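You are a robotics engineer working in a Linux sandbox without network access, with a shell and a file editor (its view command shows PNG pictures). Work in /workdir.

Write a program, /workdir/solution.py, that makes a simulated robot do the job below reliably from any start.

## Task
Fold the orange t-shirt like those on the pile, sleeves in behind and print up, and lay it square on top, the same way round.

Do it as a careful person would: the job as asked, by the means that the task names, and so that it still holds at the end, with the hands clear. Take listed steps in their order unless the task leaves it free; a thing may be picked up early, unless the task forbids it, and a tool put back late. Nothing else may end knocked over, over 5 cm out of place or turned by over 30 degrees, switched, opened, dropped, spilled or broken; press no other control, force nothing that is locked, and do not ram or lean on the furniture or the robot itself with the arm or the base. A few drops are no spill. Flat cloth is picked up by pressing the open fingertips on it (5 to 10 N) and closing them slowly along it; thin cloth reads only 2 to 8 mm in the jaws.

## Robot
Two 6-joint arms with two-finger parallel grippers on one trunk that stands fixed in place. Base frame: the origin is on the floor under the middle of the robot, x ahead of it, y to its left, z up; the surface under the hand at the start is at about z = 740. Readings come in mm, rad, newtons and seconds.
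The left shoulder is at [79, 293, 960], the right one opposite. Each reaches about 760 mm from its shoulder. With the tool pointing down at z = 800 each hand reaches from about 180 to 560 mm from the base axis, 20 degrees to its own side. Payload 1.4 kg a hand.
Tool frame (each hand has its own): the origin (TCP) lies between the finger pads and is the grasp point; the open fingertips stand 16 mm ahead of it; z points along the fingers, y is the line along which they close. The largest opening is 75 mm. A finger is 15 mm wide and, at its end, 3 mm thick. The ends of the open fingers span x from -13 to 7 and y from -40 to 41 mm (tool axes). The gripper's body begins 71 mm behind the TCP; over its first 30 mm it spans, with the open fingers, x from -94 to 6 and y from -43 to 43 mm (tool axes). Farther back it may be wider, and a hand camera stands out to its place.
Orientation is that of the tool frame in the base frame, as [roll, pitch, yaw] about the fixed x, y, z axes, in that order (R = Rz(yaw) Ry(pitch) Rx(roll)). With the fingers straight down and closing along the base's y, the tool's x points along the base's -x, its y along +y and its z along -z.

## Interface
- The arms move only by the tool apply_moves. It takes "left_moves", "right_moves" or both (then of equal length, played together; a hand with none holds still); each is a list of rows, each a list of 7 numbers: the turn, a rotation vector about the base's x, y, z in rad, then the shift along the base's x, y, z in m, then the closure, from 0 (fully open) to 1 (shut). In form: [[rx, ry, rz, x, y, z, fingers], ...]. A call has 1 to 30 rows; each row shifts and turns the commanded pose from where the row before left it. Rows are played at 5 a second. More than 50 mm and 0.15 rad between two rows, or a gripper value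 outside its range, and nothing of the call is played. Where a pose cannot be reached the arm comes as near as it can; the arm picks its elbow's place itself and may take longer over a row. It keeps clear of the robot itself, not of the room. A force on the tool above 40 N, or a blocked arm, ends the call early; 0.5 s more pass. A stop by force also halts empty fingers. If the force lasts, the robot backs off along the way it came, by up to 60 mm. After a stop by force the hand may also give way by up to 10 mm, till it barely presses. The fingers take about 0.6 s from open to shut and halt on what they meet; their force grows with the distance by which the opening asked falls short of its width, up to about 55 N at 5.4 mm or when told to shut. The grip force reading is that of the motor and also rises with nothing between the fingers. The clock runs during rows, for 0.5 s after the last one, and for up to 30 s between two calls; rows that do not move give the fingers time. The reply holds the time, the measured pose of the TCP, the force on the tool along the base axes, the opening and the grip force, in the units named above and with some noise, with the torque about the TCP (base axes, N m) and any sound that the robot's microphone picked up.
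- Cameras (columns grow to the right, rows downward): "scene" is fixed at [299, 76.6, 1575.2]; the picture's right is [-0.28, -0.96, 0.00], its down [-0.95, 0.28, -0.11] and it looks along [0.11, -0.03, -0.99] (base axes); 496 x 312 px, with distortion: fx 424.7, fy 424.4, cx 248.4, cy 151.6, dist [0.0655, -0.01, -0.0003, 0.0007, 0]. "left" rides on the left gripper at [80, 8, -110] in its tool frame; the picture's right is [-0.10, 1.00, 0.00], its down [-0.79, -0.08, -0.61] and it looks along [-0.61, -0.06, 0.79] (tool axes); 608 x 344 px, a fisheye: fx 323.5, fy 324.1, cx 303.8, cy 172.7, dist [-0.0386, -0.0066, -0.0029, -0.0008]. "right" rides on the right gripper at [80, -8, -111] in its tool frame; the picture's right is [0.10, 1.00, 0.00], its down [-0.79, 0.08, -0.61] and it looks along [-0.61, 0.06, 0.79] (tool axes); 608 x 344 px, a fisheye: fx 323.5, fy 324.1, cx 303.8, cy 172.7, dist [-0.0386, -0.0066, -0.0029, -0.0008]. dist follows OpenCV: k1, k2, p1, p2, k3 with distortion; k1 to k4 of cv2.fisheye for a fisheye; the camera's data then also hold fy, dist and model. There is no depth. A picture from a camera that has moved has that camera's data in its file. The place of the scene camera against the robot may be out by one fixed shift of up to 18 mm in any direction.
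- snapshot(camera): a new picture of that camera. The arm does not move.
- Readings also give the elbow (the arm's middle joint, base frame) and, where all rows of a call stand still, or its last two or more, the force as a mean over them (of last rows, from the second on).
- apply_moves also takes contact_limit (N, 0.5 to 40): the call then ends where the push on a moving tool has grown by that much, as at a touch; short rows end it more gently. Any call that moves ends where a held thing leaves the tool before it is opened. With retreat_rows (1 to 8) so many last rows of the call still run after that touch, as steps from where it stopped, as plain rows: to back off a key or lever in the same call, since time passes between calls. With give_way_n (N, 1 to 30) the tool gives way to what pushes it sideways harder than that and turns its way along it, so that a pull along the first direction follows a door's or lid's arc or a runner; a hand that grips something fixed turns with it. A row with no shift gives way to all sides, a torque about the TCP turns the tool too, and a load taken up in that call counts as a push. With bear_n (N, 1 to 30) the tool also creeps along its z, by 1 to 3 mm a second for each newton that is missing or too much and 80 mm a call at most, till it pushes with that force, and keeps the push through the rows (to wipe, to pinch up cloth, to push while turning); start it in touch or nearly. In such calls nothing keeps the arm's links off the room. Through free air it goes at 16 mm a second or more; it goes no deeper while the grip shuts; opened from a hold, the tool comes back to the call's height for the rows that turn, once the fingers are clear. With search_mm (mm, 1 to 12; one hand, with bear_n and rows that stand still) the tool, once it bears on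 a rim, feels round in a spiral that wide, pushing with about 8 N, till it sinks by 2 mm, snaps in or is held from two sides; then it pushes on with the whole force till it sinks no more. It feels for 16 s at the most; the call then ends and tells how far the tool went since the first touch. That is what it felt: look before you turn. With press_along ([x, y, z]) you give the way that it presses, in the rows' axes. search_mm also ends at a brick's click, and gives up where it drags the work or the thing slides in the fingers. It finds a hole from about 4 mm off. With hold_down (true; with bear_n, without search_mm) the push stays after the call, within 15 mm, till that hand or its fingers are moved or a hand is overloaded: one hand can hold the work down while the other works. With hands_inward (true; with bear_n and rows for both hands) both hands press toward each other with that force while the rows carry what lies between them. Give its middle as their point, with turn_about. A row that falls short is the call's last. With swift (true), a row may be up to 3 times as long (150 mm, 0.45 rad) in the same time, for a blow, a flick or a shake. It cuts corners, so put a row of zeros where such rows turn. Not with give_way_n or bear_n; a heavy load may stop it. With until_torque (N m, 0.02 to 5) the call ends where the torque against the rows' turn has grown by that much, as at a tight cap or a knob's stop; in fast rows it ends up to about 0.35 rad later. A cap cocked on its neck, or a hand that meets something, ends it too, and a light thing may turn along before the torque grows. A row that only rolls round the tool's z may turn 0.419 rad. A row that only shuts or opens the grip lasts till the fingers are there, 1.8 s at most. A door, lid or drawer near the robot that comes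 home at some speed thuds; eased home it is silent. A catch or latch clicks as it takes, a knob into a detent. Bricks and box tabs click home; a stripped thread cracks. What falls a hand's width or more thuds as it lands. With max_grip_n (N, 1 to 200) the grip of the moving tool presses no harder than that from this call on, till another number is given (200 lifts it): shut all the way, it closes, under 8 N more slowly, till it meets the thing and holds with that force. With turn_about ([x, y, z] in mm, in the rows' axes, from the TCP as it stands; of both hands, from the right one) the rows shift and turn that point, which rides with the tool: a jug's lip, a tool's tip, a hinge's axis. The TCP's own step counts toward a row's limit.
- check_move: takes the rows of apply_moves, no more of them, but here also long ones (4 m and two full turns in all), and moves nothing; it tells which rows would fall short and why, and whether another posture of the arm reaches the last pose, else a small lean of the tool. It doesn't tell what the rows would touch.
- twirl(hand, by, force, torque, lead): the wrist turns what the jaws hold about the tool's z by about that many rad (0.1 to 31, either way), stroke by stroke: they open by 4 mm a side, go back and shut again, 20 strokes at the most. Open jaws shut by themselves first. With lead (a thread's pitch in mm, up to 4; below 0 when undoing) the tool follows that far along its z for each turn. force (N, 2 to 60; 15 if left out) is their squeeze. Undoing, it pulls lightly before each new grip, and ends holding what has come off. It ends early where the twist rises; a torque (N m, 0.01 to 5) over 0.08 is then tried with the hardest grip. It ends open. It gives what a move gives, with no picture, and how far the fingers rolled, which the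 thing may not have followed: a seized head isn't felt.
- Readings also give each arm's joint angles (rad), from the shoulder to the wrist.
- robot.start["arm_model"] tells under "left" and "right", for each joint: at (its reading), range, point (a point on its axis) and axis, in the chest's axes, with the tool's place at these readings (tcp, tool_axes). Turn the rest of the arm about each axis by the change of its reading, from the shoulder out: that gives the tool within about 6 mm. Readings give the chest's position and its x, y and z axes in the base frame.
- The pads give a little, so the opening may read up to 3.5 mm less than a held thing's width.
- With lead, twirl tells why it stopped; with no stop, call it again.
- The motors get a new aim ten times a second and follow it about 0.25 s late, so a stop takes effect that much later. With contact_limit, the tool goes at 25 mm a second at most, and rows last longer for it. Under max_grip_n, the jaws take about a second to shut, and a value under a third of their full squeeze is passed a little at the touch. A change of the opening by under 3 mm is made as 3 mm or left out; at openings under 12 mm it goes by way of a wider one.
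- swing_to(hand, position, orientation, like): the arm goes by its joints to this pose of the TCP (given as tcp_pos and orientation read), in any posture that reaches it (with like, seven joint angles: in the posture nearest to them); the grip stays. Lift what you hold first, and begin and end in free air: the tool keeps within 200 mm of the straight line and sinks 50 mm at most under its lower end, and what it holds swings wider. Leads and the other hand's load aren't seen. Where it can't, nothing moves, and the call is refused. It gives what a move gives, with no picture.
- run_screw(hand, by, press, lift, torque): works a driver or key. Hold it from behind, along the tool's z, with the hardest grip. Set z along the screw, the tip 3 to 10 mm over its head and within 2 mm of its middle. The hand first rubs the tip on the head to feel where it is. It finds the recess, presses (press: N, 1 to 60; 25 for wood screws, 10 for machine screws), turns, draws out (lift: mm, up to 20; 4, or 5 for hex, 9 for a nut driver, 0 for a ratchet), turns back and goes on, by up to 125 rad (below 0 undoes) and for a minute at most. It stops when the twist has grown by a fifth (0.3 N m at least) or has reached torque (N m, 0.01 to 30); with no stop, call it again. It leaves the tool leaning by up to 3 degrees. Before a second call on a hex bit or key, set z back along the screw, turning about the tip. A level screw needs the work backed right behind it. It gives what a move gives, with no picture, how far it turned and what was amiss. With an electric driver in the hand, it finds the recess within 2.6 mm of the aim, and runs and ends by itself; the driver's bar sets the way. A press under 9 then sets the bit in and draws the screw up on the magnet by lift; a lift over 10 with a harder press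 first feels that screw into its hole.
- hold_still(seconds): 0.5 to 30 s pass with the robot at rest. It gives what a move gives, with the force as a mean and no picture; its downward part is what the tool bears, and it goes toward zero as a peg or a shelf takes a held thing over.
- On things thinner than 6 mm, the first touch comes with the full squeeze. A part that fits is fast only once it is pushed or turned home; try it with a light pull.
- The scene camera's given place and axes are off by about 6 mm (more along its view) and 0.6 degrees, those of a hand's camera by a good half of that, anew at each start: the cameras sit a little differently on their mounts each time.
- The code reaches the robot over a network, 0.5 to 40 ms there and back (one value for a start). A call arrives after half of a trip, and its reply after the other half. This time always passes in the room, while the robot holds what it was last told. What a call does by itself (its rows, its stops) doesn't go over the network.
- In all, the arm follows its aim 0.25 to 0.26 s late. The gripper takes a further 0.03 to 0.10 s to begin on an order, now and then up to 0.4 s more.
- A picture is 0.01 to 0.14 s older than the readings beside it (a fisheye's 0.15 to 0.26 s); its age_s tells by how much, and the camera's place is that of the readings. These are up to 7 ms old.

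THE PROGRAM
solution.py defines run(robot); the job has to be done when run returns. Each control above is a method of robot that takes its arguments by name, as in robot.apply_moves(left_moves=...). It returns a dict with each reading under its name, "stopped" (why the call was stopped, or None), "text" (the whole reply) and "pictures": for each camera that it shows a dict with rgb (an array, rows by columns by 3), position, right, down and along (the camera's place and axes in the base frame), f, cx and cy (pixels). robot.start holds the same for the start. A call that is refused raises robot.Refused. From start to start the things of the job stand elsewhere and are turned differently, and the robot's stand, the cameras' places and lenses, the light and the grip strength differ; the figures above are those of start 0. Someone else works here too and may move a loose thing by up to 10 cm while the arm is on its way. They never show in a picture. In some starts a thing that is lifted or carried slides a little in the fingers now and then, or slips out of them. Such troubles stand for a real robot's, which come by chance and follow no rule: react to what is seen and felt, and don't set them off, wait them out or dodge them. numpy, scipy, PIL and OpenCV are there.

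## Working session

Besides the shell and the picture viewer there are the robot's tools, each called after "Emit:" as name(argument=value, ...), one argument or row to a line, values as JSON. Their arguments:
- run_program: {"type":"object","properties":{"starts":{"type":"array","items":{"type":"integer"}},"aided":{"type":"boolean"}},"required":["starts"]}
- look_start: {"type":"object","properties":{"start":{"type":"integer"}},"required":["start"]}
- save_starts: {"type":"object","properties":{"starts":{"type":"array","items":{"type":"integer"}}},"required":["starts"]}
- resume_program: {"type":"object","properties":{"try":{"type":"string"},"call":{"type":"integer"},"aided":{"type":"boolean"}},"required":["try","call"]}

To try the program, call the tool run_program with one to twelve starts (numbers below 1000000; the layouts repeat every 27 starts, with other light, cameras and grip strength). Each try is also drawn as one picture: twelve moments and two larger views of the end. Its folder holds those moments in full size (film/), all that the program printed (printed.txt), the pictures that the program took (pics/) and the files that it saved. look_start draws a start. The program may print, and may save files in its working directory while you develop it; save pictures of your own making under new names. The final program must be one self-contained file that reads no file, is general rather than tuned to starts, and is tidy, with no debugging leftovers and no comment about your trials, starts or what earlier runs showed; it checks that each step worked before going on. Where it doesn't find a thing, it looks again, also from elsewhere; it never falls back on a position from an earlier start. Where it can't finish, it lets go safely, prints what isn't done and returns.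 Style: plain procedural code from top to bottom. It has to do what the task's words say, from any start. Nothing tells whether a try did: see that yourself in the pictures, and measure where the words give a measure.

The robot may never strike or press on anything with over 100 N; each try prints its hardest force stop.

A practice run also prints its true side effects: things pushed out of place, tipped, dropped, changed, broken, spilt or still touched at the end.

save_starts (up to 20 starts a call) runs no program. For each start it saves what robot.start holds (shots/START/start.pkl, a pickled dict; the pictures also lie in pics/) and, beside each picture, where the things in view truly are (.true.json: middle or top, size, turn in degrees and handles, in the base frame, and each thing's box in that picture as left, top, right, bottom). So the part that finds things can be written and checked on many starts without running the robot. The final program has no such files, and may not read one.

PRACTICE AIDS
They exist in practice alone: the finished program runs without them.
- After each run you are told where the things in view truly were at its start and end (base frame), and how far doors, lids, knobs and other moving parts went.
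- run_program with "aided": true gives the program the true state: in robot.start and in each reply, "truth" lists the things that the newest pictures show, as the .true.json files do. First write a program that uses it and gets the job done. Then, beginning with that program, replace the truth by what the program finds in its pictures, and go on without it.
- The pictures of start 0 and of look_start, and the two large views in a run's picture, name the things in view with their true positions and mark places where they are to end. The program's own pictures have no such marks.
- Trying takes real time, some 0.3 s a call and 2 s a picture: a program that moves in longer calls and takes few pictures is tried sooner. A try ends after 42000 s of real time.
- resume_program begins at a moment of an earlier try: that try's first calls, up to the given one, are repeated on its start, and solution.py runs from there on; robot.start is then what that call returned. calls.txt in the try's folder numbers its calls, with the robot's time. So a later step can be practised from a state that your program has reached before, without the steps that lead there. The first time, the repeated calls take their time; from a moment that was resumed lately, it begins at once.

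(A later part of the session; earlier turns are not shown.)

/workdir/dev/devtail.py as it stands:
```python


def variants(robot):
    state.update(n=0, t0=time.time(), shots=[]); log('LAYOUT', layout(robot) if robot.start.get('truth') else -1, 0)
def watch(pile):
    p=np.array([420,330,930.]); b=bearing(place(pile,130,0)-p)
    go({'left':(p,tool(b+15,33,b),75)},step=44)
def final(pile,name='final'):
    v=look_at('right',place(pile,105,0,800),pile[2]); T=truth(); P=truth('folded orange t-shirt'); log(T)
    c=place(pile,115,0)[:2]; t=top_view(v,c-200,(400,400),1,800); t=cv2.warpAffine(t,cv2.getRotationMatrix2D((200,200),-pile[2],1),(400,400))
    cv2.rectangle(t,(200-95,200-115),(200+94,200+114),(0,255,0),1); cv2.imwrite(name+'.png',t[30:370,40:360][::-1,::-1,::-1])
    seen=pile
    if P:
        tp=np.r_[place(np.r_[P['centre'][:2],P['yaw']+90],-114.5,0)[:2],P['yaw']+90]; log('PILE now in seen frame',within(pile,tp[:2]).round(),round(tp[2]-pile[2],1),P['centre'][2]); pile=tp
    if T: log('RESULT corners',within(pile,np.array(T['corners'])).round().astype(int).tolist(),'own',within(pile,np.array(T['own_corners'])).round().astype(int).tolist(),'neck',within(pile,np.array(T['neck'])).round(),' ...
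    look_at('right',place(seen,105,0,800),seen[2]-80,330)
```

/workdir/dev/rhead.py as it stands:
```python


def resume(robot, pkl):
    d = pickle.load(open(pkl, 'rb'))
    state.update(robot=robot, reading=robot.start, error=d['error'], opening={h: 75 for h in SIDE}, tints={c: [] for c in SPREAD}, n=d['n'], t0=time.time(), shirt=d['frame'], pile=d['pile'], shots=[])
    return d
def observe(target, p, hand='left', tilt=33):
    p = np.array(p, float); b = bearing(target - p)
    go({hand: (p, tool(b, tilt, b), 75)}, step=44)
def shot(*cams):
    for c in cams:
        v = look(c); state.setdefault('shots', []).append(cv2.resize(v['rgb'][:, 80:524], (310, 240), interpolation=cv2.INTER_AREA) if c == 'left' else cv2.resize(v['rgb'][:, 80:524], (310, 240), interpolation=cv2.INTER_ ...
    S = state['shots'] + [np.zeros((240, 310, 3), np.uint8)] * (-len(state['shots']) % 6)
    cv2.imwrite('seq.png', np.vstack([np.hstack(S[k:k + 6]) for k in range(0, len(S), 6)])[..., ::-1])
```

View /workdir/tmp/m.png

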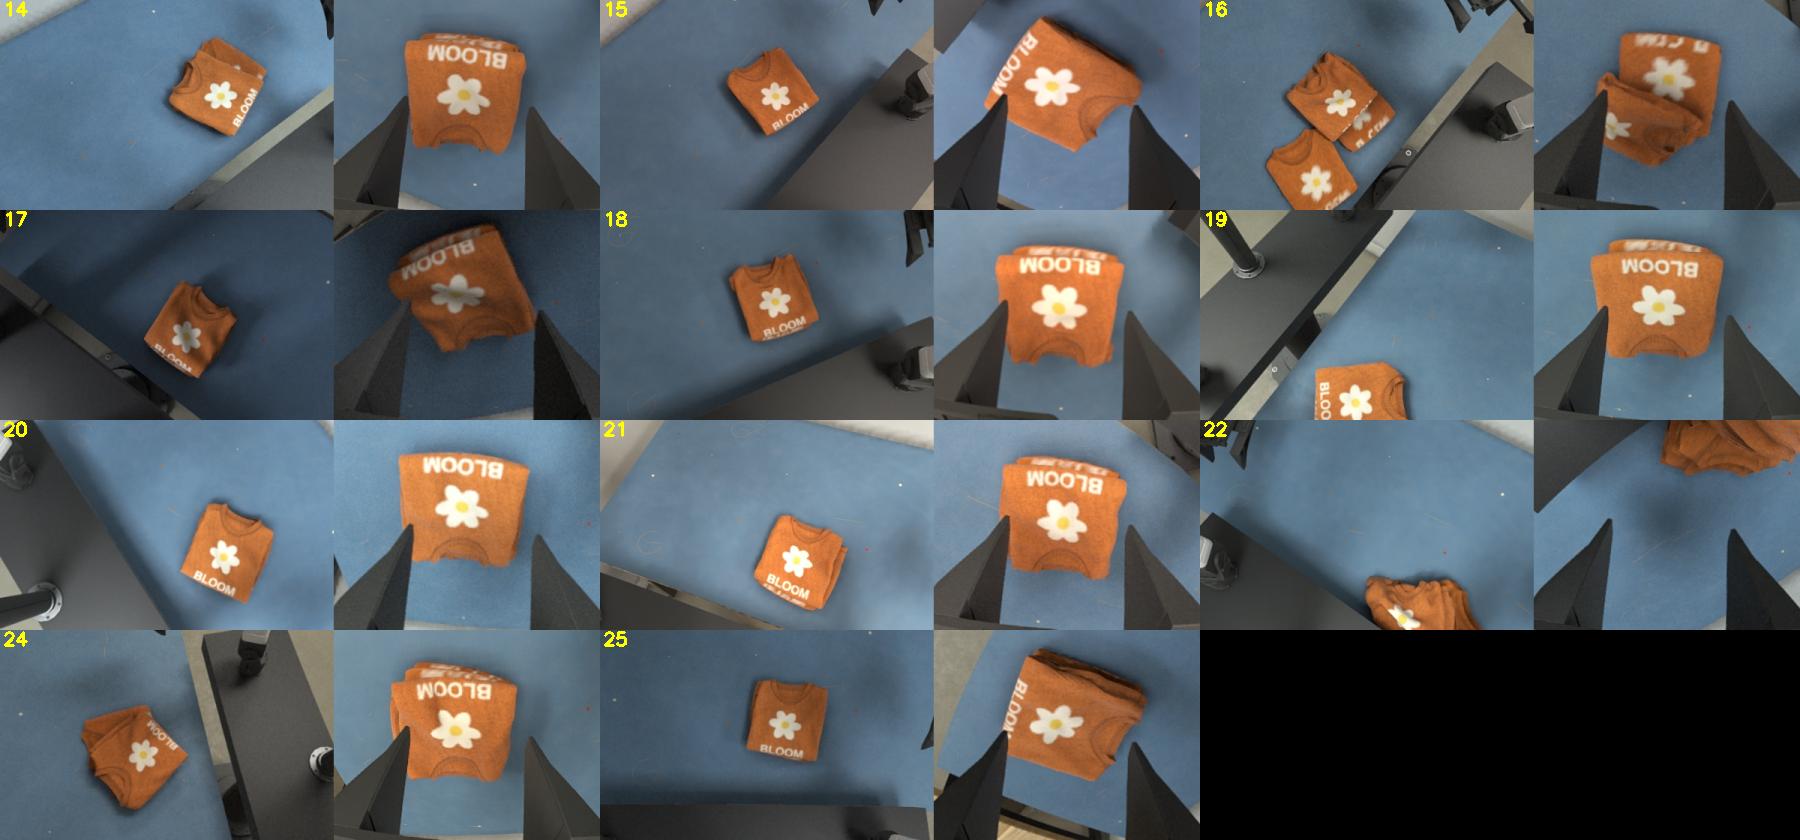

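```bash
cd /workdir/dev; ls; wc -l core.py grasp.py main.py devtail.py rhead.py devhead.py; cat mk.sh; cat core.py
```

```text
aft.py
big.py
bt.py
cal1.py
cal2.py
cal3.py
cal4.py
cal5.py
cal6.py
cam.py
cl.py
cl2.py
clz.py
core.py
crop.py
crp.py
ctraj.py
devhead.py
devtail.py
dry.py
dry8.py
dry9.py
dryr.py
e1.py
e10.py
e11.py
e12.py
e13.py
e14.py
e15.py
e16.py
e17.py
e18.py
e19.py
e2.py
e20.py
e3.py
e4.py
e5.py
e6.py
e7.py
e8.py
e9.py
ends.py
ext.py
fake.py
fit1.py
fitL.py
fitbody.py
fitbody2.py
gap.py
gr.py
grasp.py
grasp_old.py
half.py
hem.py
hem2.py
hem3.py
hem4.py
hemgrip.py
ik.py
kin.py
lay.py
layq.py
lg.sh
lib0.py
lib1.py
lift.py
main.py
main_norun.py
mk.sh
mkr.sh
mont.py
obs.py
offl.py
old11
old13
old14
old20
old25
old26
old27
old35
old36
old37
old38
old39
old40
old41
old44
old45
old49
old50
old51
old52
pile.py
piles.py
pm.py
rep.sh
res.sh
rhead.py
seq.py
sheet.py
shz.py
sight.py
smo.py
sq.py
stack.py
steps.py
strips.py
sv.py
t_dark.py
t_end.py
t_fac.py
t_fl.py
t_gap.py
t_goal.py
t_goal2.py
t_lean.py
t_len.py
t_lift.py
t_low.py
t_low2.py
t_pile.py
t_roll.py
t_sc.py
t_shove.py
t_sight.py
t_sight2.py
t_skew.py
t_sp.py
t_sp2.py
t_survey.py
t_trial.py
t_trial2.py
t_wb.py
t_x.py
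t_yaw.py
t_yaw2.py
tab.py
tds.py
tedge.py
tips.py
tr.py
vis.py
zoom.py
  507 core.py
  257 grasp.py
  403 main.py
   16 devtail.py
   14 rhead.py
   28 devhead.py
 1225 total
cd /workdir/dev; cat devhead.py "$@" > ../solution.py; python3 -m py_compile ../solution.py
import cv2
import numpy as np
from scipy import ndimage
from scipy.interpolate import BPoly
from scipy.optimize import least_squares
from scipy.spatial.transform import Rotation

SIDE = {'left': 1, 'right': -1}
HAND = {1: 'left', -1: 'right'}
UP = np.array([0., 0., 1.])
TIP = np.array([-3., 0., 16.])      # middle of the fingertips in the tool frame
TABLE = 740.
PILE_TOP = TABLE + 42
LENGTH, WIDTH = 229., 189.          # of a folded shirt
FLOWER = 83.                        # from a folded shirt's fold edge to the middle of its flower
SIDE_FOLD = 99.                     # from the shirt's middle to the line about which a side is turned in
HEM_FOLD = 365.                     # how far along the shirt its hem is carried
CLASP_DEPTH = 63.                   # how far the fingers reach into the open end of the folded shirt
ALL_LAYERS = 5.3                    # the least that the jaws read with every layer of it between them
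SWERVE = 1 / 2000                   # how far a pushed pile can be steered off its arc, over the square of its travel
TOLERANCE = 25.
TABLE_TINT = np.array([-.24, 0, .16])   # logarithm of the table's red, green and blue over its green

# Heights of the foot and of the top of the cloth's edge.
FLAT, STRIP, PACKET, PILE = TABLE + np.array([(3, 3), (5, 12), (7, 23), (8, 32)])

# Outlines of an open and of a folded shirt, as (along toward the collar, across from the middle).
HALF_SHIRT = np.array([(0, 167), (257, 167), (247, 205), (341, 257), (397, 167), (439, 72), (453, 55), (439, 22)], float)
HALF_FOLDED = np.array([(3, 45), (14, 82), (50, 88), (207, 91), (224, 48), (214, 14)], float)
SHIRT, FOLDED = (np.vstack([half * [1, -1], half[::-1]]) for half in (HALF_SHIRT, HALF_FOLDED))

# Expected size of the errors: camera shift and turn, then for an arm its six joint offsets and its shift.
SPREAD = {'scene': np.array([12, 12, 15, .6, .6, .6]),
          'left': np.array([2, 2, 2, .5, .4, .4, .6, .5, .8, 3, 2, 3, 20, 6, 6])}
SPREAD['right'] = SPREAD['left']

state = {}


class Trouble(Exception):
    """A step cannot be finished."""


# ---------------------------------------------------------------- geometry

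def turn(axis, degrees):
    return cv2.Rodrigues(np.radians(degrees) * np.asarray(axis, float))[0]


def heading(degrees):
    return np.array([np.cos(np.radians(degrees)), np.sin(np.radians(degrees)), 0.])


def bearing(vector):
    return np.degrees(np.arctan2(vector[1], vector[0]))


def lean(axes, tilt, toward):
    """Tilt a tool so that its fingers point toward the given bearing."""
    return turn(heading(toward - 90), tilt) @ axes


def tool(yaw=0., tilt=0., toward=0.):
    """Tool axes with the fingers down and the camera on the side opposite to yaw."""
    return lean(turn(UP, yaw) @ np.diag([-1., 1., -1.]), tilt, toward)


def place(frame, along, across, z=TABLE):
    """The point with these coordinates in a frame (x, y, yaw) on the table."""
    return np.array([frame[0], frame[1], z]) + along * heading(frame[2]) + across * heading(frame[2] + 90)


def within(frame, points):
    """The (along, across) coordinates of points in a frame."""
    return (np.asarray(points)[..., :2] - frame[:2]) @ turn(UP, frame[2])[:2, :2]


def box(length, width):
    return np.array([(0, -.5), (1, -.5), (1, .5), (0, .5)]) * [length, width]


def wrapped(degrees):
    return (degrees + 180) % 360 - 180


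# ---------------------------------------------------------------- the arms

def arm_base(hand):
    return np.array([60., 300. * SIDE[hand], 960.])


def joints(hand, tip, axes):
    """A point on each joint's axis, and the axes, for a tool pose as the motors read it."""
    wrist = tip - axes @ (TIP + [44, 0, 166.3])
    base = arm_base(hand)
    out = heading(bearing(wrist - base))
    across = np.cross(UP, out)
    link = axes[:, 2] - across * (axes[:, 2] @ across)
    link /= np.linalg.norm(link)
    shoulder, forearm_end = base + 20 * out, wrist - 74 * link
    span = np.linalg.norm(forearm_end - shoulder)
    line = (forearm_end - shoulder) / span
    part = (264 ** 2 - 252.2 ** 2 + span ** 2) / (2 * span)
    elbow = shoulder + part * line + np.sqrt(max(264 ** 2 - part ** 2, 0)) * np.cross(line, across)
    return (np.array([base, shoulder, elbow, forearm_end, wrist, wrist]),
            np.array([UP, across, across, across, np.cross(link, across), axes[:, 2]]))


def arm_error(posture, error):
    """The turn and shift that take what the motors read to where it truly is."""
    rotation, shift = np.eye(3), error[12:15]
    for point, axis, offset in zip(*posture, error[6:12]):
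        step = turn(axis, offset)
        rotation, shift = rotation @ step, shift + rotation @ (point - step @ point)
    return rotation, shift


def read_pose(hand):
    axes = Rotation.from_euler('xyz', state['reading'][hand + '_orientation']).as_matrix()
    return np.array(state['reading'][hand + '_tcp_pos']) + axes @ TIP, axes


def pose(hand):
    """Where the fingertips truly are."""
    tip, axes = read_pose(hand)
    rotation, shift = arm_error(joints(hand, tip, axes), state['error'][hand])
    return rotation @ tip + shift, rotation @ axes


def as_read(hand, tip, axes):
    """What the motors must read for the fingertips to be truly at this pose."""
    read = tip, axes
    for _ in range(2):
        rotation, shift = arm_error(joints(hand, *read), state['error'][hand])
        read = rotation.T @ (tip - shift), rotation.T @ axes
    return read


def shortfall(hand, tip, axes):
    """By how much a pose overtaxes the arm's length or the bend of its wrist."""
    points, directions = joints(hand, *as_read(hand, tip, axes))
    forearm, link = np.diff(points[2:5], axis=0)
    wrist_bend = np.degrees(np.arctan2(np.cross(link, forearm) @ directions[1], forearm @ link))
    return max(np.linalg.norm(points[3] - points[1]) - 494, -98 - wrist_bend, wrist_bend - 70)


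def in_reach(hand, tip, axes):
    return shortfall(hand, tip, axes) < 0


def wrist_roll(hand, tip, axes):
    return bearing(-joints(hand, *as_read(hand, tip, axes))[1][4] @ axes)


def within_roll(hand, tip, axes, limit=111):
    """The tool's axes, rolled back as far as the range of the wrist's last joint demands."""
    for _ in range(3):
        roll = wrist_roll(hand, tip, axes)
        axes = axes @ turn(UP, roll - np.clip(roll, -limit, limit))
    return axes


def turn_between(hand, start, end):
    """The rotation vector from one pose to another, the way round that the wrist's last joint can follow."""
    spin = Rotation.from_matrix(end[1] @ start[1].T).as_rotvec()
    if abs(wrist_roll(hand, (start[0] + end[0]) / 2, cv2.Rodrigues(spin / 2)[0] @ start[1])) > 135:
        return spin * (1 - 2 * np.pi / np.linalg.norm(spin))
    return spin


def reaching(hand, tip, axes, toward=None):
    """The pose with the tool leaned just far enough to be in reach: first toward a bearing, then along the arm.

    The fingers always point somewhat downward. Where no such lean will do, gives the one that comes nearest."""
    outward, tried = bearing(tip - arm_base(hand)), []
    for tilt in range(80):
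        first = 0 if toward is None else min(tilt, 32)
        leaned = within_roll(hand, tip, lean(lean(axes, first, toward or 0), tilt - first, outward))
        if tried and (tried[-1][0] < 0 or leaned[2, 2] > -.28):
            break
        tried.append((shortfall(hand, tip, leaned), tilt, leaned))
    return tip, min(tried)[2]


def free_yaw(hand, tip, yaw, limit=103):
    """The nearest yaw that the wrist's last joint allows at a place."""
    arm = bearing(tip - arm_base(hand))
    return arm + np.clip(yaw - arm, -limit, limit)


def move(ways, step=40., rows=1, **options):
    """Take each hand through its list of (tip, axes, opening); None keeps a value."""
    at = {hand: (*pose(hand), state['opening'][hand]) for hand in ways}
    paths = {hand: [(*read_pose(hand), None)] for hand in ways}
    for goals in zip(*ways.values()):
        ends = {hand: tuple(old if new is None else new for old, new in zip(at[hand], goal))
                for hand, goal in zip(ways, goals)}
        turns = {hand: turn_between(hand, at[hand], ends[hand]) for hand in ways}
        count = int(np.ceil(max([rows] + [np.linalg.norm(ends[hand][0] - at[hand][0]) / step for hand in ways]
                                + [np.linalg.norm(t) / .125 for t in turns.values()])))
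        for hand, (tip, axes, opening) in at.items():
            for k in np.arange(1, count + 1) / count:
                read = as_read(hand, tip + k * (ends[hand][0] - tip), cv2.Rodrigues(k * turns[hand])[0] @ axes)
                paths[hand].append((*read, opening + k * (ends[hand][2] - opening)))
        at = ends
    moves = {hand: [np.r_[Rotation.from_matrix(b[1] @ a[1].T).as_rotvec(),
                          (b[0] - b[1] @ TIP - a[0] + a[1] @ TIP) / 1000, np.clip(1 - b[2] / 75, 0, 1)].tolist()
                    for a, b in zip(path, path[1:])] for hand, path in paths.items()}
    for first in range(0, max(map(len, moves.values())), 30):
        part = {hand: rows_of[first:first + 30] for hand, rows_of in moves.items()}
        state['reading'] = state['robot'].apply_moves(**{hand + '_moves': r for hand, r in part.items()}, **options)
        trace(at, part)  #DEV
        for hand, rows_of in part.items():
            state['opening'][hand] = 75 * (1 - rows_of[-1][6])
        if state['reading']['stopped'] and 'bear_n' not in options:
            raise Trouble(f"a move was stopped ({state['reading']['stopped']})")


def go(goals, **options):
    move({hand: [goal] for hand, goal in goals.items()}, **options)


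def rest():
    state['reading'] = state['robot'].hold_still(seconds=.5)
    state['n'] += 1  #DEV


def park(hands=tuple(SIDE)):
    """Lift the hands and take them to their own sides, out of the scene camera's view."""
    ways = {}
    for hand in hands:
        tip, axes = pose(hand)
        above = np.array([max(tip[0], 280), tip[1], max(tip[2], 870)])
        ways[hand] = [(*reaching(hand, above, axes), None),
                      (np.array([280., 440. * SIDE[hand], 930.]), tool(20 * SIDE[hand]), 75)]
    move(ways, step=44)


def let_go():
    """Open the fingers where they are and take the hands away."""
    for _ in range(3):
        try:
            go({hand: (None, None, max(state['opening'][hand], 30)) for hand in SIDE}, rows=3)
            return park()
        except Trouble as trouble:
            print('While letting go:', trouble)


# ---------------------------------------------------------------- seeing

def balanced(camera, rgb):
    """The picture without its camera's colour cast, judged by the table, which is the bluest thing in view."""
    pixels = cv2.blur(rgb, (5, 5))[::4, ::4].reshape(-1, 3) + 4.
    brightness = pixels.sum(1)
    tints = np.log(pixels / pixels[:, 1:2])[brightness >= min(150, np.median(brightness))]
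    blueness = tints[:, 2] - tints[:, 0]
    state['tints'][camera].append(np.median(tints[blueness >= np.percentile(blueness, 85)], 0))
    return np.clip(rgb * np.exp(TABLE_TINT - np.median(state['tints'][camera], 0)), 0, 255).astype(np.uint8)


def colours(rgb):
    """The smoothed picture and its masks of orange cloth and of blue table."""
    image = cv2.GaussianBlur(rgb.astype(np.float32), (0, 0), .7) + 4
    red, green, blue = image.transpose(2, 0, 1)
    return image, (red > 1.3 * green) & (red > 1.6 * blue) & (red > 45), (blue > 1.2 * red) & (blue > 30)


def cloth_edges(rgb):
    """Pixels where cloth meets table, to a fraction of a pixel, and the directions out of the cloth."""
    image, cloth, table = colours(rgb)
    cloth = cv2.morphologyEx(cloth.astype(np.uint8), cv2.MORPH_OPEN, np.ones((3, 3), np.uint8))
    contours = cv2.findContours(cloth, cv2.RETR_EXTERNAL, cv2.CHAIN_APPROX_NONE)[0]
    pixels = np.vstack([c[::3, 0] for c in contours if len(c) > 40] + [np.zeros((0, 2), int)])
    slope = np.gradient(cv2.GaussianBlur(cloth.astype(np.float32), (0, 0), 2))
    outward = -np.stack(slope[::-1], -1)[pixels[:, 1], pixels[:, 0]]
    outward /= np.linalg.norm(outward, axis=1, keepdims=True) + 1e-9
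    steps = np.arange(-4, 9.1, .5)
    probes = (pixels[:, None] + steps[:, None] * outward[:, None]).transpose(2, 0, 1)[::-1]
    on_cloth, on_table, redness = (ndimage.map_coordinates(layer.astype(np.float32), probes, order=1)
                                   for layer in (cloth, table, image[..., 0] - image[..., 2]))
    beside, past_shadow = on_table[:, 16:19].min(1) > .5, on_table[:, -3:].min(1) > .5
    clean = (on_cloth[:, :3].min(1) > .5) & (on_cloth[:, 16:19].max(1) < .5) & (beside | past_shadow)
    redness = redness[:, :19]
    inside, outside = redness[:, :3].mean(1, keepdims=True), redness[:, -3:].mean(1, keepdims=True)
    depth = np.clip((redness - outside) / np.maximum(inside - outside, 1), 0, 1).sum(1, keepdims=True)
    return (pixels + (steps[0] - .25 + depth / 2) * outward)[clean], outward[clean]


def rays(picture, pixels):
    """The directions of pixels in the camera's own axes."""
    if not len(pixels):
        return np.zeros((0, 3))
    matrix = np.array([[picture['f'], 0, picture['cx']], [0, picture['fy'], picture['cy']], [0, 0, 1.]])
    undistort = cv2.fisheye.undistortPoints if picture['model'] == 'fisheye' else cv2.undistortPoints
    flat = undistort(np.asarray(pixels, float).reshape(-1, 1, 2), matrix, np.array(picture['dist'], float))
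    return np.c_[flat[:, 0], np.ones(len(flat))]


def look(camera):
    """Take a picture and note its cloth edges and the arm's posture."""
    reply = state['robot'].snapshot(camera=camera)
    state['n'] += 1; state['truth'] = reply.get('truth')  #DEV
    view = dict(reply['pictures'][camera], camera=camera)
    view['rgb'] = balanced(camera, view['rgb'])
    view['axes'] = np.array([view['right'], view['down'], view['along']]).T
    pixels, outward = cloth_edges(view['rgb'])
    view['edge'], view['next'] = rays(view, pixels), rays(view, pixels + outward[:, ::-1] * [-1, 1])
    if camera in SIDE:
        view['posture'] = joints(camera, *read_pose(camera))
    return view


def camera_pose(view, errors=None):
    error = (errors or state['error'])[view['camera']]
    position, axes = view['position'] + view['axes'] @ error[:3], view['axes'] @ turn(error[3:6], 1)
    if view['camera'] in SIDE:
        rotation, shift = arm_error(view['posture'], error)
        position, axes = rotation @ position + shift, rotation @ axes
    return position, axes


def on_level(camera, directions, z):
    """Where a camera's rays meet the level plane at height z."""
    position, axes = camera
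    directions = directions @ axes.T
    return position[:2] + directions[:, :2] * (z - position[2]) / np.minimum(directions[:, 2:], -.05)


def edge_heights(view, levels):
    """The height of each edge point: an edge that faces the camera shows its foot, any other its top."""
    camera = camera_pose(view)
    points, beside = (on_level(camera, view[name], levels[0]) for name in ('edge', 'next'))
    tangent, sight = beside - points, points - camera[0][:2]
    return np.where(tangent[:, :1] * sight[:, 1:] > tangent[:, 1:] * sight[:, :1], levels[1], levels[0])


def edge_points(view, frame, levels):
    """A view's cloth edges and their outward normals in a frame, and how far each point can be trusted."""
    camera, z = camera_pose(view), edge_heights(view, levels)
    points, beside = (within(frame, on_level(camera, view[name], z)) for name in ('edge', 'next'))
    normals = (beside - points)[:, ::-1] * [-1, 1] / (np.linalg.norm(beside - points, axis=1, keepdims=True) + 1e-9)
    distance = np.hypot(np.linalg.norm(points - within(frame, camera[0]), axis=1), camera[0][2] - z[:, 0])
    trust = np.full(len(points), .7) if view['camera'] == 'scene' else (distance < 520) * 250 / np.maximum(distance, 200)
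    return points, normals, trust


def seen_edges(views, frame, levels):
    """The trusted edge points of several views in a frame, and their normals."""
    points, normals, trust = map(np.concatenate, zip(*(edge_points(view, frame, levels) for view in views)))
    return points[trust > 0], normals[trust > 0]


def edge_offset(views, point, outward, levels, window=30, gate=35):
    """How far beyond a point, along the bearing outward, the cloth's edge is seen; None where there is none."""
    points, normals = seen_edges(views, np.r_[point[:2], outward], levels)
    near = (abs(points[:, 0]) < 35) & (abs(points[:, 1]) < window) & (normals[:, 0] > .75)
    if near.sum() < 4:
        return None
    points, normals = points[near], normals[near]
    offset = np.median(points[:, 0] + points[:, 1] * np.median(normals[:, 1] / normals[:, 0]))
    return offset if abs(offset) < gate else None


def top_view(view, corner, shape, cell, z):
    """The picture redrawn as seen from straight above: rows along x, columns along y, black where unseen."""
    position, axes = camera_pose(view)
    grid = np.stack([*(np.indices(shape) * cell + np.reshape(corner, (2, 1, 1))), np.full(shape, z)], -1)
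    local = ((grid - position) @ axes).reshape(-1, 1, 3)
    ahead = local[..., 2] > .45 * np.linalg.norm(local, axis=2)
    matrix = np.array([[view['f'], 0, view['cx']], [0, view['fy'], view['cy']], [0, 0, 1.]])
    project = cv2.fisheye.projectPoints if view['model'] == 'fisheye' else cv2.projectPoints
    pixels = project(local, np.zeros(3), np.zeros(3), matrix, np.array(view['dist'], float))[0]
    pixels = np.where(ahead[..., None], pixels, -9).reshape(*shape, 2).astype(np.float32)
    return cv2.remap(view['rgb'], pixels, None, cv2.INTER_LINEAR)


def match_outline(views, outline, guess, levels, reach=140, spin=40):
    """The frame near a guess in which an outline covers most cloth and least table."""
    middle, cell = (outline.min(0) + outline.max(0)) / 2, 5.
    radius = int(np.linalg.norm(outline - middle, axis=1).max() / cell) + 7
    size = radius + int(reach / cell)
    corner = place(guess, *middle)[:2] - size * cell
    votes = np.zeros((2 * size + 1,) * 2, np.float32)
    for view in views:
        _, cloth, table = colours(top_view(view, corner, votes.shape, cell, np.mean(levels)))
        votes += cloth.astype(np.float32) - table
    best_score, best = 0, None
    for yaw in guess[2] + np.arange(-spin, spin + 1, 4):
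        polygon = np.round((outline - middle) @ turn(UP, -yaw)[:2, :2] / cell + radius).astype(np.int32)
        mask = cv2.fillPoly(np.zeros((2 * radius + 1,) * 2, np.uint8), [polygon[:, ::-1]], 1)
        rim = cv2.dilate(mask, np.ones((11, 11), np.uint8)) - mask
        scores = cv2.matchTemplate(np.sign(votes), mask.astype(np.float32) - rim, cv2.TM_CCORR)
        _, score, _, (column, row) = cv2.minMaxLoc(scores)
        if score > max(best_score, .3 * mask.sum()):
            best_score, best = score, np.r_[corner + (np.array([row, column]) + radius) * cell, yaw]
    if best is None:
        raise Trouble('the shirt was not found')
    return np.r_[place(best, *-middle)[:2], best[2]]


def nearest_sides(points, normals, outline):
    """For each edge point the nearest side of an outline that faces its way: distance, a point on it, its normal."""
    sides = np.roll(outline, -1, 0) - outline
    facing = np.c_[sides[:, 1], -sides[:, 0]] / np.linalg.norm(sides, axis=1, keepdims=True)
    offsets = points[:, None] - outline
    share = np.clip((offsets * sides).sum(2) / (sides * sides).sum(1), 0, 1)
    gaps = np.linalg.norm(offsets - share[..., None] * sides, axis=2) + 1000 * (normals @ facing.T < .8)
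    nearest = gaps.argmin(1)
    return gaps.min(1), outline[nearest], facing[nearest]


def fit_outline(views, outline, frame, levels, calibrate=(), gates=(25, 12, 8)):
    """Refine an outline's frame, and the errors of the named cameras, on the edges seen.

    Also gives the share of the edge points near the outline that lie on it."""
    cuts = np.cumsum([3] + [len(SPREAD[name]) for name in calibrate])
    for gate in np.repeat(gates, 2):
        pairs, all_gaps = [], []
        for view in views:
            points, normals, trust = edge_points(view, frame, levels)
            gaps, anchors, facing = nearest_sides(points, normals, outline)
            weight = trust * (gaps < gate) / np.hypot(1, 4 * gaps / gate)
            pairs.append((view, edge_heights(view, levels), anchors, facing, weight))
            all_gaps.append(gaps[trust > 0])

        def misfit(x):
            errors = dict(state['error'], **dict(zip(calibrate, np.split(x, cuts)[1:])))
            terms = [5 * errors[name] / SPREAD[name] for name in calibrate] + [.02 * (x[:3] - frame)]
            for view, z, anchors, facing, weight in pairs:
                points = within(x[:3], on_level(camera_pose(view, errors), view['edge'], z))
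                terms.append(weight * ((points - anchors) * facing).sum(1))
            return np.concatenate(terms)

        x = least_squares(misfit, np.concatenate([frame] + [state['error'][name] for name in calibrate]), max_nfev=4).x
        frame = x[:3]
        state['error'].update(zip(calibrate, np.split(x, cuts)[1:]))
    gaps = np.concatenate(all_gaps)
    return frame, (gaps < 6).sum() / max((gaps < 40).sum(), 40)


def measure(views, frame, length, width, levels):
    """The frame, length and width of the folded cloth, from a rough guess of them."""
    for gates in ((50, 35), (25,)):
        frame = fit_outline(views, box(length, width), frame, levels, gates=gates)[0]
        middles = (length, 0), (length / 2, width / 2), (0, 0), (length / 2, -width / 2)
        far, left, near, right = (edge_offset(views, place(frame, *middle), frame[2] + 90 * k, levels, 70) or 0
                                  for k, middle in enumerate(middles))
        frame = np.r_[place(frame, -near, (left - right) / 2)[:2], frame[2]]
        length, width = length + far + near, width + left + right
    log('MEASURE', frame, round(length), round(width))  #DEV
    return frame, length, width


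def find_print(view, near, reach=150, yaw=None):
    """The frame of the folded shirt that lies print up near a point, or None.

    Its lettering tells an unknown yaw; its six petals, of which two point straight across, refine a known one."""
    corner, cell = near[:2] - 400, 2.5
    image, cloth, table = colours(top_view(view, corner, (320, 320), cell, near[2]))
    if not cloth.any():
        return None
    light = ~cloth & ~table & (image[..., 1] > 1.25 * np.median(image[cloth][:, 1]))
    holes, count = ndimage.label(ndimage.binary_fill_holes(cloth) & ~cloth)
    shapes = [corner + cell * np.argwhere(holes == k) for k in range(1, count + 1)
              if 2500 < light[holes == k].sum() * cell ** 2 < 9000]
    distances = [np.linalg.norm(shape.mean(0) - near[:2]) for shape in shapes]
    if min(distances, default=np.inf) > reach:
        return None
    petals = shapes[np.argmin(distances)]
    flower = petals.mean(0)
    if yaw is None:
        letters = corner + cell * np.argwhere(light & ndimage.binary_dilation(cloth, iterations=3)) - flower
        letters = letters[abs(np.linalg.norm(letters, axis=1) - 82) < 24]
        yaw = bearing(-letters.mean(0)) if len(letters) > 30 else 0.
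    else:
        spokes = within(np.r_[flower, yaw + 90], petals) @ [1, 1j]
        yaw += np.angle(abs(spokes) @ np.exp(6j * np.angle(spokes)), deg=True) / 6
    return np.r_[flower - FLOWER * heading(yaw)[:2], yaw]


def look_at(hand, target, yaw, distance=400.):
    """Look down at a point with a hand's camera, from as near the given yaw as the arm allows."""
    toward = bearing(target - arm_base(hand))
    for swerve, tilt in ((swerve, tilt) for swerve in range(0, 130, 12) for tilt in range(0, 55, 3)):
        axes = lean(tool(free_yaw(hand, target, yaw + SIDE[hand] * swerve)), tilt, toward)
        tip = target + axes @ (np.array([-83, 0, 126.]) - distance * np.array([-.51, 0, .86]))
        if in_reach(hand, tip, axes) and tip[0] > 240:
            break
    go({hand: (tip, axes, 75)}, step=44)
    rest()
    return look(hand)


def look_over(frame, along):
    """Views of a place on the shirt, by the nearer hand's camera and, with the hand away, by the scene camera."""
    target = place(frame, along, 0)
    hand = 'left' if target[1] > -40 else 'right'
    view = look_at(hand, target, frame[2] - 90 * SIDE[hand])
    park([hand])
    return [view, look('scene')]


def check_unmoved(before):
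    """Make sure that the cloth lies where an earlier picture of the scene camera shows it."""
    (_, cloth, table), (_, cloth_now, table_now) = colours(before['rgb']), colours(look('scene')['rgb'])
    if min(ndimage.binary_erosion(change).sum() for change in (cloth & table_now, table & cloth_now)) > 40:
        raise Trouble('the cloth has been moved')
```

```bash
cd /workdir/dev; cat grasp.py
```

```text
# ---------------------------------------------------------------- handling cloth

def pressing(force):
    return dict(bear_n=force, press_along=[0, 0, -1])


def touch_down(hands, force):
    """Lower the fingertips till they bear on what lies under them."""
    for _ in range(3):
        heights = {hand: pose(hand)[0][2] for hand in hands}
        go(dict.fromkeys(hands, (None, None, None)), rows=5, **pressing(force))
        if all(heights[hand] - pose(hand)[0][2] < 3 for hand in hands):
            return


def holds(hand):
    return state['opening'][hand] < 1 and state['reading'][hand + '_opening'] > .8


def sighted(hand, point, edges, levels):
    """A point moved onto the cloth's edges, given by their outward bearings, as the hand's camera now sees them."""
    view = look(hand)
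    for gate in 35, 15:
        for edge in edges:
            log('   offset', hand, edge_offset([view], point, edge, levels, gate=gate))  #DEV
            point = point + heading(edge) * (edge_offset([view], point, edge, levels, gate=gate) or 0)
    return point


def scoop(grasps, levels, inset, scene, opening=45.):
    """Take cloth by an edge or a corner, given as hand: (point, the edges' outward bearings, tool axes).

    The inner finger pins the cloth while the outer one slides in from the bare table and stands the edge up.
    Gives the points on the edge as they were last seen, and where the fingertips closed."""
    points = {hand: point for hand, (point, _, _) in grasps.items()}
    hands, outward, tools = list(grasps), {}, {}
    for hand, (point, edges, axes) in grasps.items():
        outward[hand] = heading(bearing(axes[:, 1])) * np.sign(axes[:, 1] @ heading(np.mean(edges)))
        along_edge = np.cross(UP, outward[hand])
        along_edge *= np.sign(along_edge @ (point - arm_base(hand)))
        for tip in (point - outward[hand] * inset, point + outward[hand] * (opening / 2 - inset) + UP * 20):
            axes = reaching(hand, tip, axes, bearing(along_edge))[1]
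        tools[hand] = axes

    def above(height):
        return {hand: (points[hand] + outward[hand] * (opening / 2 - inset) + UP * height, tools[hand], opening)
                for hand in hands}

    thickness = (levels[1] - levels[0]) / 2
    go({hand: (*reaching(hand, tip, axes), opening) for hand, (tip, axes, _) in above(85 + thickness).items()}, step=44)
    for repeat in range(3):
        go(above(50 + thickness))
        go(above(34 + thickness))
        if not repeat:
            check_unmoved(scene)
        points.update({hand: sighted(hand, points[hand], grasps[hand][1], levels) for hand in hands})
        go(above(12))
        touch_down(hands, 6)
        go({hand: (pose(hand)[0] - outward[hand] * (opening / 2 - 1), None, 0) for hand in hands}, rows=5, **pressing(6))
        for hand in hands: log('   held', hand, round((points[hand] - pose(hand)[0]) @ outward[hand]), state['reading'][hand + '_opening'])  #DEV
        hands = [hand for hand in hands if not holds(hand)]
        if not hands:
            tips = {hand: pose(hand)[0] for hand in grasps}
            go({hand: (tip + UP * 26, None, 0) for hand, tip in tips.items()})
            return points, tips
        go({hand: (pose(hand)[0] + UP * 40, None, 20) for hand in hands})
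        inset += 4
    raise Trouble('the cloth could not be picked up')


def creep(goals):
    """Push fingertips along the table to their goals, in steps too short for friction to jam them."""
    starts, ordered = {hand: pose(hand)[0] for hand in goals}, dict.fromkeys(goals, 0)
    for _ in range(14):
        steps = {}
        for hand, goal in goals.items():
            tip, forward = pose(hand)[0], heading(bearing(goal - starts[hand]))
            gone, ahead = (tip - starts[hand]) @ forward, (goal - tip) * [1, 1, 0]
            lag = 0 if state['reading']['stopped'] else ordered[hand] - gone
            if lag > 11 or ahead @ forward > 5:
                step = (4 - lag) * forward if lag > 11 else ahead * min(1, min(14, 21 - lag) / np.linalg.norm(ahead))
                ordered[hand] = gone + lag + step @ forward
                steps[hand] = tip + step, None, None
            log('   creep', hand, round(gone), round(lag), state['reading'][hand + '_ft_force'])  #DEV
        if not steps:
            return
        go(steps, step=5, rows=3, **pressing(2))


def lying(hand, corner, away):
    """Tool axes, one finger under the other, that point low into the packet at a corner and reach all the way in.

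    They are toed in and canted, so that the two grippers' bodies keep clear of each other."""
    toward, tips = away - 18 * SIDE[hand], [corner + 15 * UP + depth * heading(away) for depth in (0, CLASP_DEPTH)]
    inward = toward - 90 * SIDE[hand]
    options = [within_roll(hand, tips[0], lean(tool(inward, 15, inward), tilt, toward)) for tilt in (62, 60, 58, 56, 64, 66)]
    return next((axes for axes in options if all(in_reach(hand, tip, axes) for tip in tips)), options[0])


def clasp(grasps, away, scene, opening=57.):
    """Take all layers of the packet at both near corners, given as hand: (corner, its edges' bearings, tool axes).

    The tools lie low, and their lower fingers slide in along the table like spatulas, the last part while they shut.
    Gives the corners as they were last seen, and where the fingertips closed."""
    corners = {hand: corner for hand, (corner, _, _) in grasps.items()}
    lower = {hand: -opening / 2 * axes[:, 1] * np.sign(axes[2, 1]) for hand, (_, _, axes) in grasps.items()}
    hands, run_up, last_part = list(grasps), 31, 26

    def lower_finger_at(hand, depth, inset, height):
        return corners[hand] + depth * heading(away) - inset * heading(grasps[hand][1][1]) + UP * height - lower[hand]

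    def above(height):
        return {hand: (lower_finger_at(hand, -run_up, 21, height), grasps[hand][2], opening) for hand in hands}

    for repeat, depth in enumerate(CLASP_DEPTH + np.array([0, 7, 11])):
        if repeat:      # a layer was missed: draw the fingers right out before opening them wide
            go({hand: (None, None, 14) for hand in hands}, rows=2)
            go({hand: (lower_finger_at(hand, -run_up, 24, 14) + .7 * lower[hand], None, 14) for hand in hands}, step=12)
        else:
            go(above(100), step=44)
        for height in 64, 48:
            go(above(height), step=44)
        if not repeat:
            check_unmoved(scene)
        corners.update({hand: sighted(hand, corners[hand], grasps[hand][1][:1], PACKET) for hand in hands})
        go(above(16), step=12)
        touch_down(hands, 4)
        shot(*SIDE)  #DEV
        creep({hand: lower_finger_at(hand, depth - last_part, 24, 0) for hand in hands})
        shot(*SIDE)  #DEV
        go({hand: (pose(hand)[0] + lower[hand] * [1, 1, .62] + last_part * heading(away), None, 0) for hand in hands},
           rows=7, **pressing(2))
        if any(state['reading'][hand + '_opening'] > 14 for hand in hands):
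            go({hand: (None, None, 0) for hand in hands}, rows=4)
        shot(*SIDE)  #DEV
        for hand in SIDE: log('   held', hand, within(np.r_[corners[hand][:2], away], pose(hand)[0]).round(), state['reading'][hand + '_opening'])  #DEV
        hands = [hand for hand in hands if state['reading'][hand + '_opening'] < ALL_LAYERS]
        if not hands:
            break
    if not all(map(holds, SIDE)):
        raise Trouble('the cloth could not be picked up')
    return corners, {hand: pose(hand)[0] for hand in SIDE}


def check_layers():
    """With the packet's end just lifted, make sure that no layer has stayed behind under a lower finger."""
    rest()
    for hand, side in SIDE.items():
        view = look(hand)
        below = side * (view['cx'] - np.nonzero(colours(view['rgb'])[1])[1]) / view['f']
        log('   below', hand, ((below > .21) & (below < .4)).sum())  #DEV
        if ((below > .21) & (below < .4)).sum() > 500:
            raise Trouble('the fingers missed the bottom layer')


def arc(start, end, top, count=12):
    """Points from start to end that climb to the height top and come down gently, so that cloth lies out flat."""
    shares = np.linspace(0, 1, count + 1)[1:]
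    span = np.linalg.norm((end - start)[:2])
    points = start + shares[:, None] * (end - start)
    points[:, 2] = np.minimum(top, np.minimum(start[2] + span * shares, end[2] + .6 * span * (1 - shares)))
    return points


def carry(ways, toward=None, opening=0, rows=1):
    """Take each hand through its list of (tip, axes), leaned as its reach demands; shut fingers must keep their hold."""
    move({hand: [(*reaching(hand, tip, axes, toward), opening) for tip, axes in way] for hand, way in ways.items()},
         step=44, rows=rows)
    if not opening and not all(map(holds, ways)):
        raise Trouble('the cloth slipped out of the fingers')


def lay_down(ways, onward, sweep, toward=None):
    """Carry cloth to the end of its way and open the fingers as they slide on, which strokes the held edge flat."""
    for part in (slice(-2), slice(-2, None)):
        carry({hand: way[part] for hand, way in ways.items()}, toward)
    if len(ways) > 1: shot(*ways); log(truth()); log('TOP',truth('folded orange t-shirt'))  #DEV
    for steps in ([14 * onward, sweep * onward], [(sweep - 5) * onward + 75 * UP]):
        carry({hand: [(way[-1][0] + step, way[-1][1]) for step in steps] for hand, way in ways.items()}, toward, 28, 2)


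def put_back(starts, onward, sweep):
    """After a slip or a miss, lay what the hands still hold back to where they took it, given as hand: (tip, axes)."""
    ways = {hand: [(point, axes) for point in arc(pose(hand)[0], tip, tip[2] + 90)]
            for hand, (tip, axes) in starts.items() if holds(hand)}
    if ways:
        lay_down(ways, onward, sweep)


def slide(hand, start, end, spin):
    """Press the open fingertips on something flat at one point and slide it to another, turning it on the way."""
    first, last = (point - arm_base(hand) for point in (start, end))
    farther = np.linalg.norm(last) - np.linalg.norm(first)
    roll = (bearing(last) - bearing(first) - spin) * np.clip(.5 + farther / 200, .1, .9)    # least where the arm is long
    yaw = bearing(first) + np.clip(roll, -103, 103)

    def bearing_down(point, share):
        facing = yaw + share * spin
        return reaching(hand, point, tool(facing), facing if heading(facing) @ (point - arm_base(hand)) > 0 else None)

    for height in 70, 6:
        go({hand: (*bearing_down(start + UP * height, 0), 75)}, step=44)
    go({hand: (None, None, None)}, rows=6, **pressing(4))
    shift, lag = (end - start) * [1, 1, 0], np.zeros(3)
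    start = pose(hand)[0]
    for shares in np.array_split(np.linspace(0, 1, 10)[1:], [4, 8]):
        level = start * [1, 1, 0] + UP * pose(hand)[0][2]
        way = [(*bearing_down(level + share * shift, share), None) for share in shares]
        move({hand: way}, step=15, **pressing(4))
        lag += (way[-1][0] - pose(hand)[0]) * [1, 1, 0]
    go({hand: (pose(hand)[0] - lag + UP * 12, None, None)}, rows=2)
    tip, axes = pose(hand)
    move({hand: [(*reaching(hand, tip + UP * 50, axes), None),
                 (*reaching(hand, tip + UP * 110 - 50 * heading(bearing(last)), axes), None)]})


def shove(hand, frames, side):
    """Push the pile by one of its sides through a list of frames, with both open fingertips low on its bottom shirt.

    Goes as far as the wrist can follow, and gives the frame reached."""
    travel = np.linalg.norm(np.diff(frames[:, :2], axis=0), axis=1).sum()
    bend = np.radians(frames[-1, 2] - frames[0, 2]) / max(travel, 150)
    along = LENGTH / 2 - 5 - side * np.clip(9000 * bend, -25, 25)
    ways = []
    for face, tilt, clearance in (180, 6, 5), (0, 40, 9):
        way = []
        for frame in frames:
            toward = frame[2] - 90 * side
            tip, axes = place(frame, along, side * (WIDTH / 2 + 7), TABLE + 10), tool(toward + face, tilt, toward)
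            if not np.allclose(within_roll(hand, tip, axes), axes):
                break
            way.append(reaching(hand, tip, axes))
        ways.append((way, clearance))
    way, clearance = max(ways, key=lambda option: len(option[0]))
    if len(way) < 2:
        raise Trouble('the side of the pile is out of reach')
    first, last = (side * heading(frame[2] + 90) for frame in (frames[0], frames[len(way) - 1]))
    for height in 120, 30, 5:
        go({hand: (*reaching(hand, way[0][0] + 32 * first + UP * height, way[0][1]), 75)}, step=44)
    touch_down([hand], 3)
    goal = level = pose(hand)[0][2] + clearance
    for _ in range(7):      # the soft arm goes on pressing for a while before the fingertips come clear
        if pose(hand)[0][2] < level - 3:
            go({hand: (pose(hand)[0] + 3.5 * UP, None, None)})
    for part in [[0], *np.array_split(np.arange(1, len(way)), 1 + len(way) // 4), [-1]]:
        move({hand: [(np.r_[way[k][0][:2], level], way[k][1], 75) for k in part]}, step=15)
        tip = pose(hand)[0]
        if (tip - way[part[-1]][0]) @ first > 12:       # held back by the table: go higher
            level = goal = max(goal, tip[2] + 5)
        else:                                           # rise by half only, lest the fingers ride up the pile
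            level = min(goal, (goal + tip[2]) / 2)
    shot('left', hand)  #DEV
    for height in 6, 120:
        go({hand: (*reaching(hand, way[-1][0] + 28 * last + UP * height, way[-1][1]), 75)})
    return frames[len(way) - 1]
```

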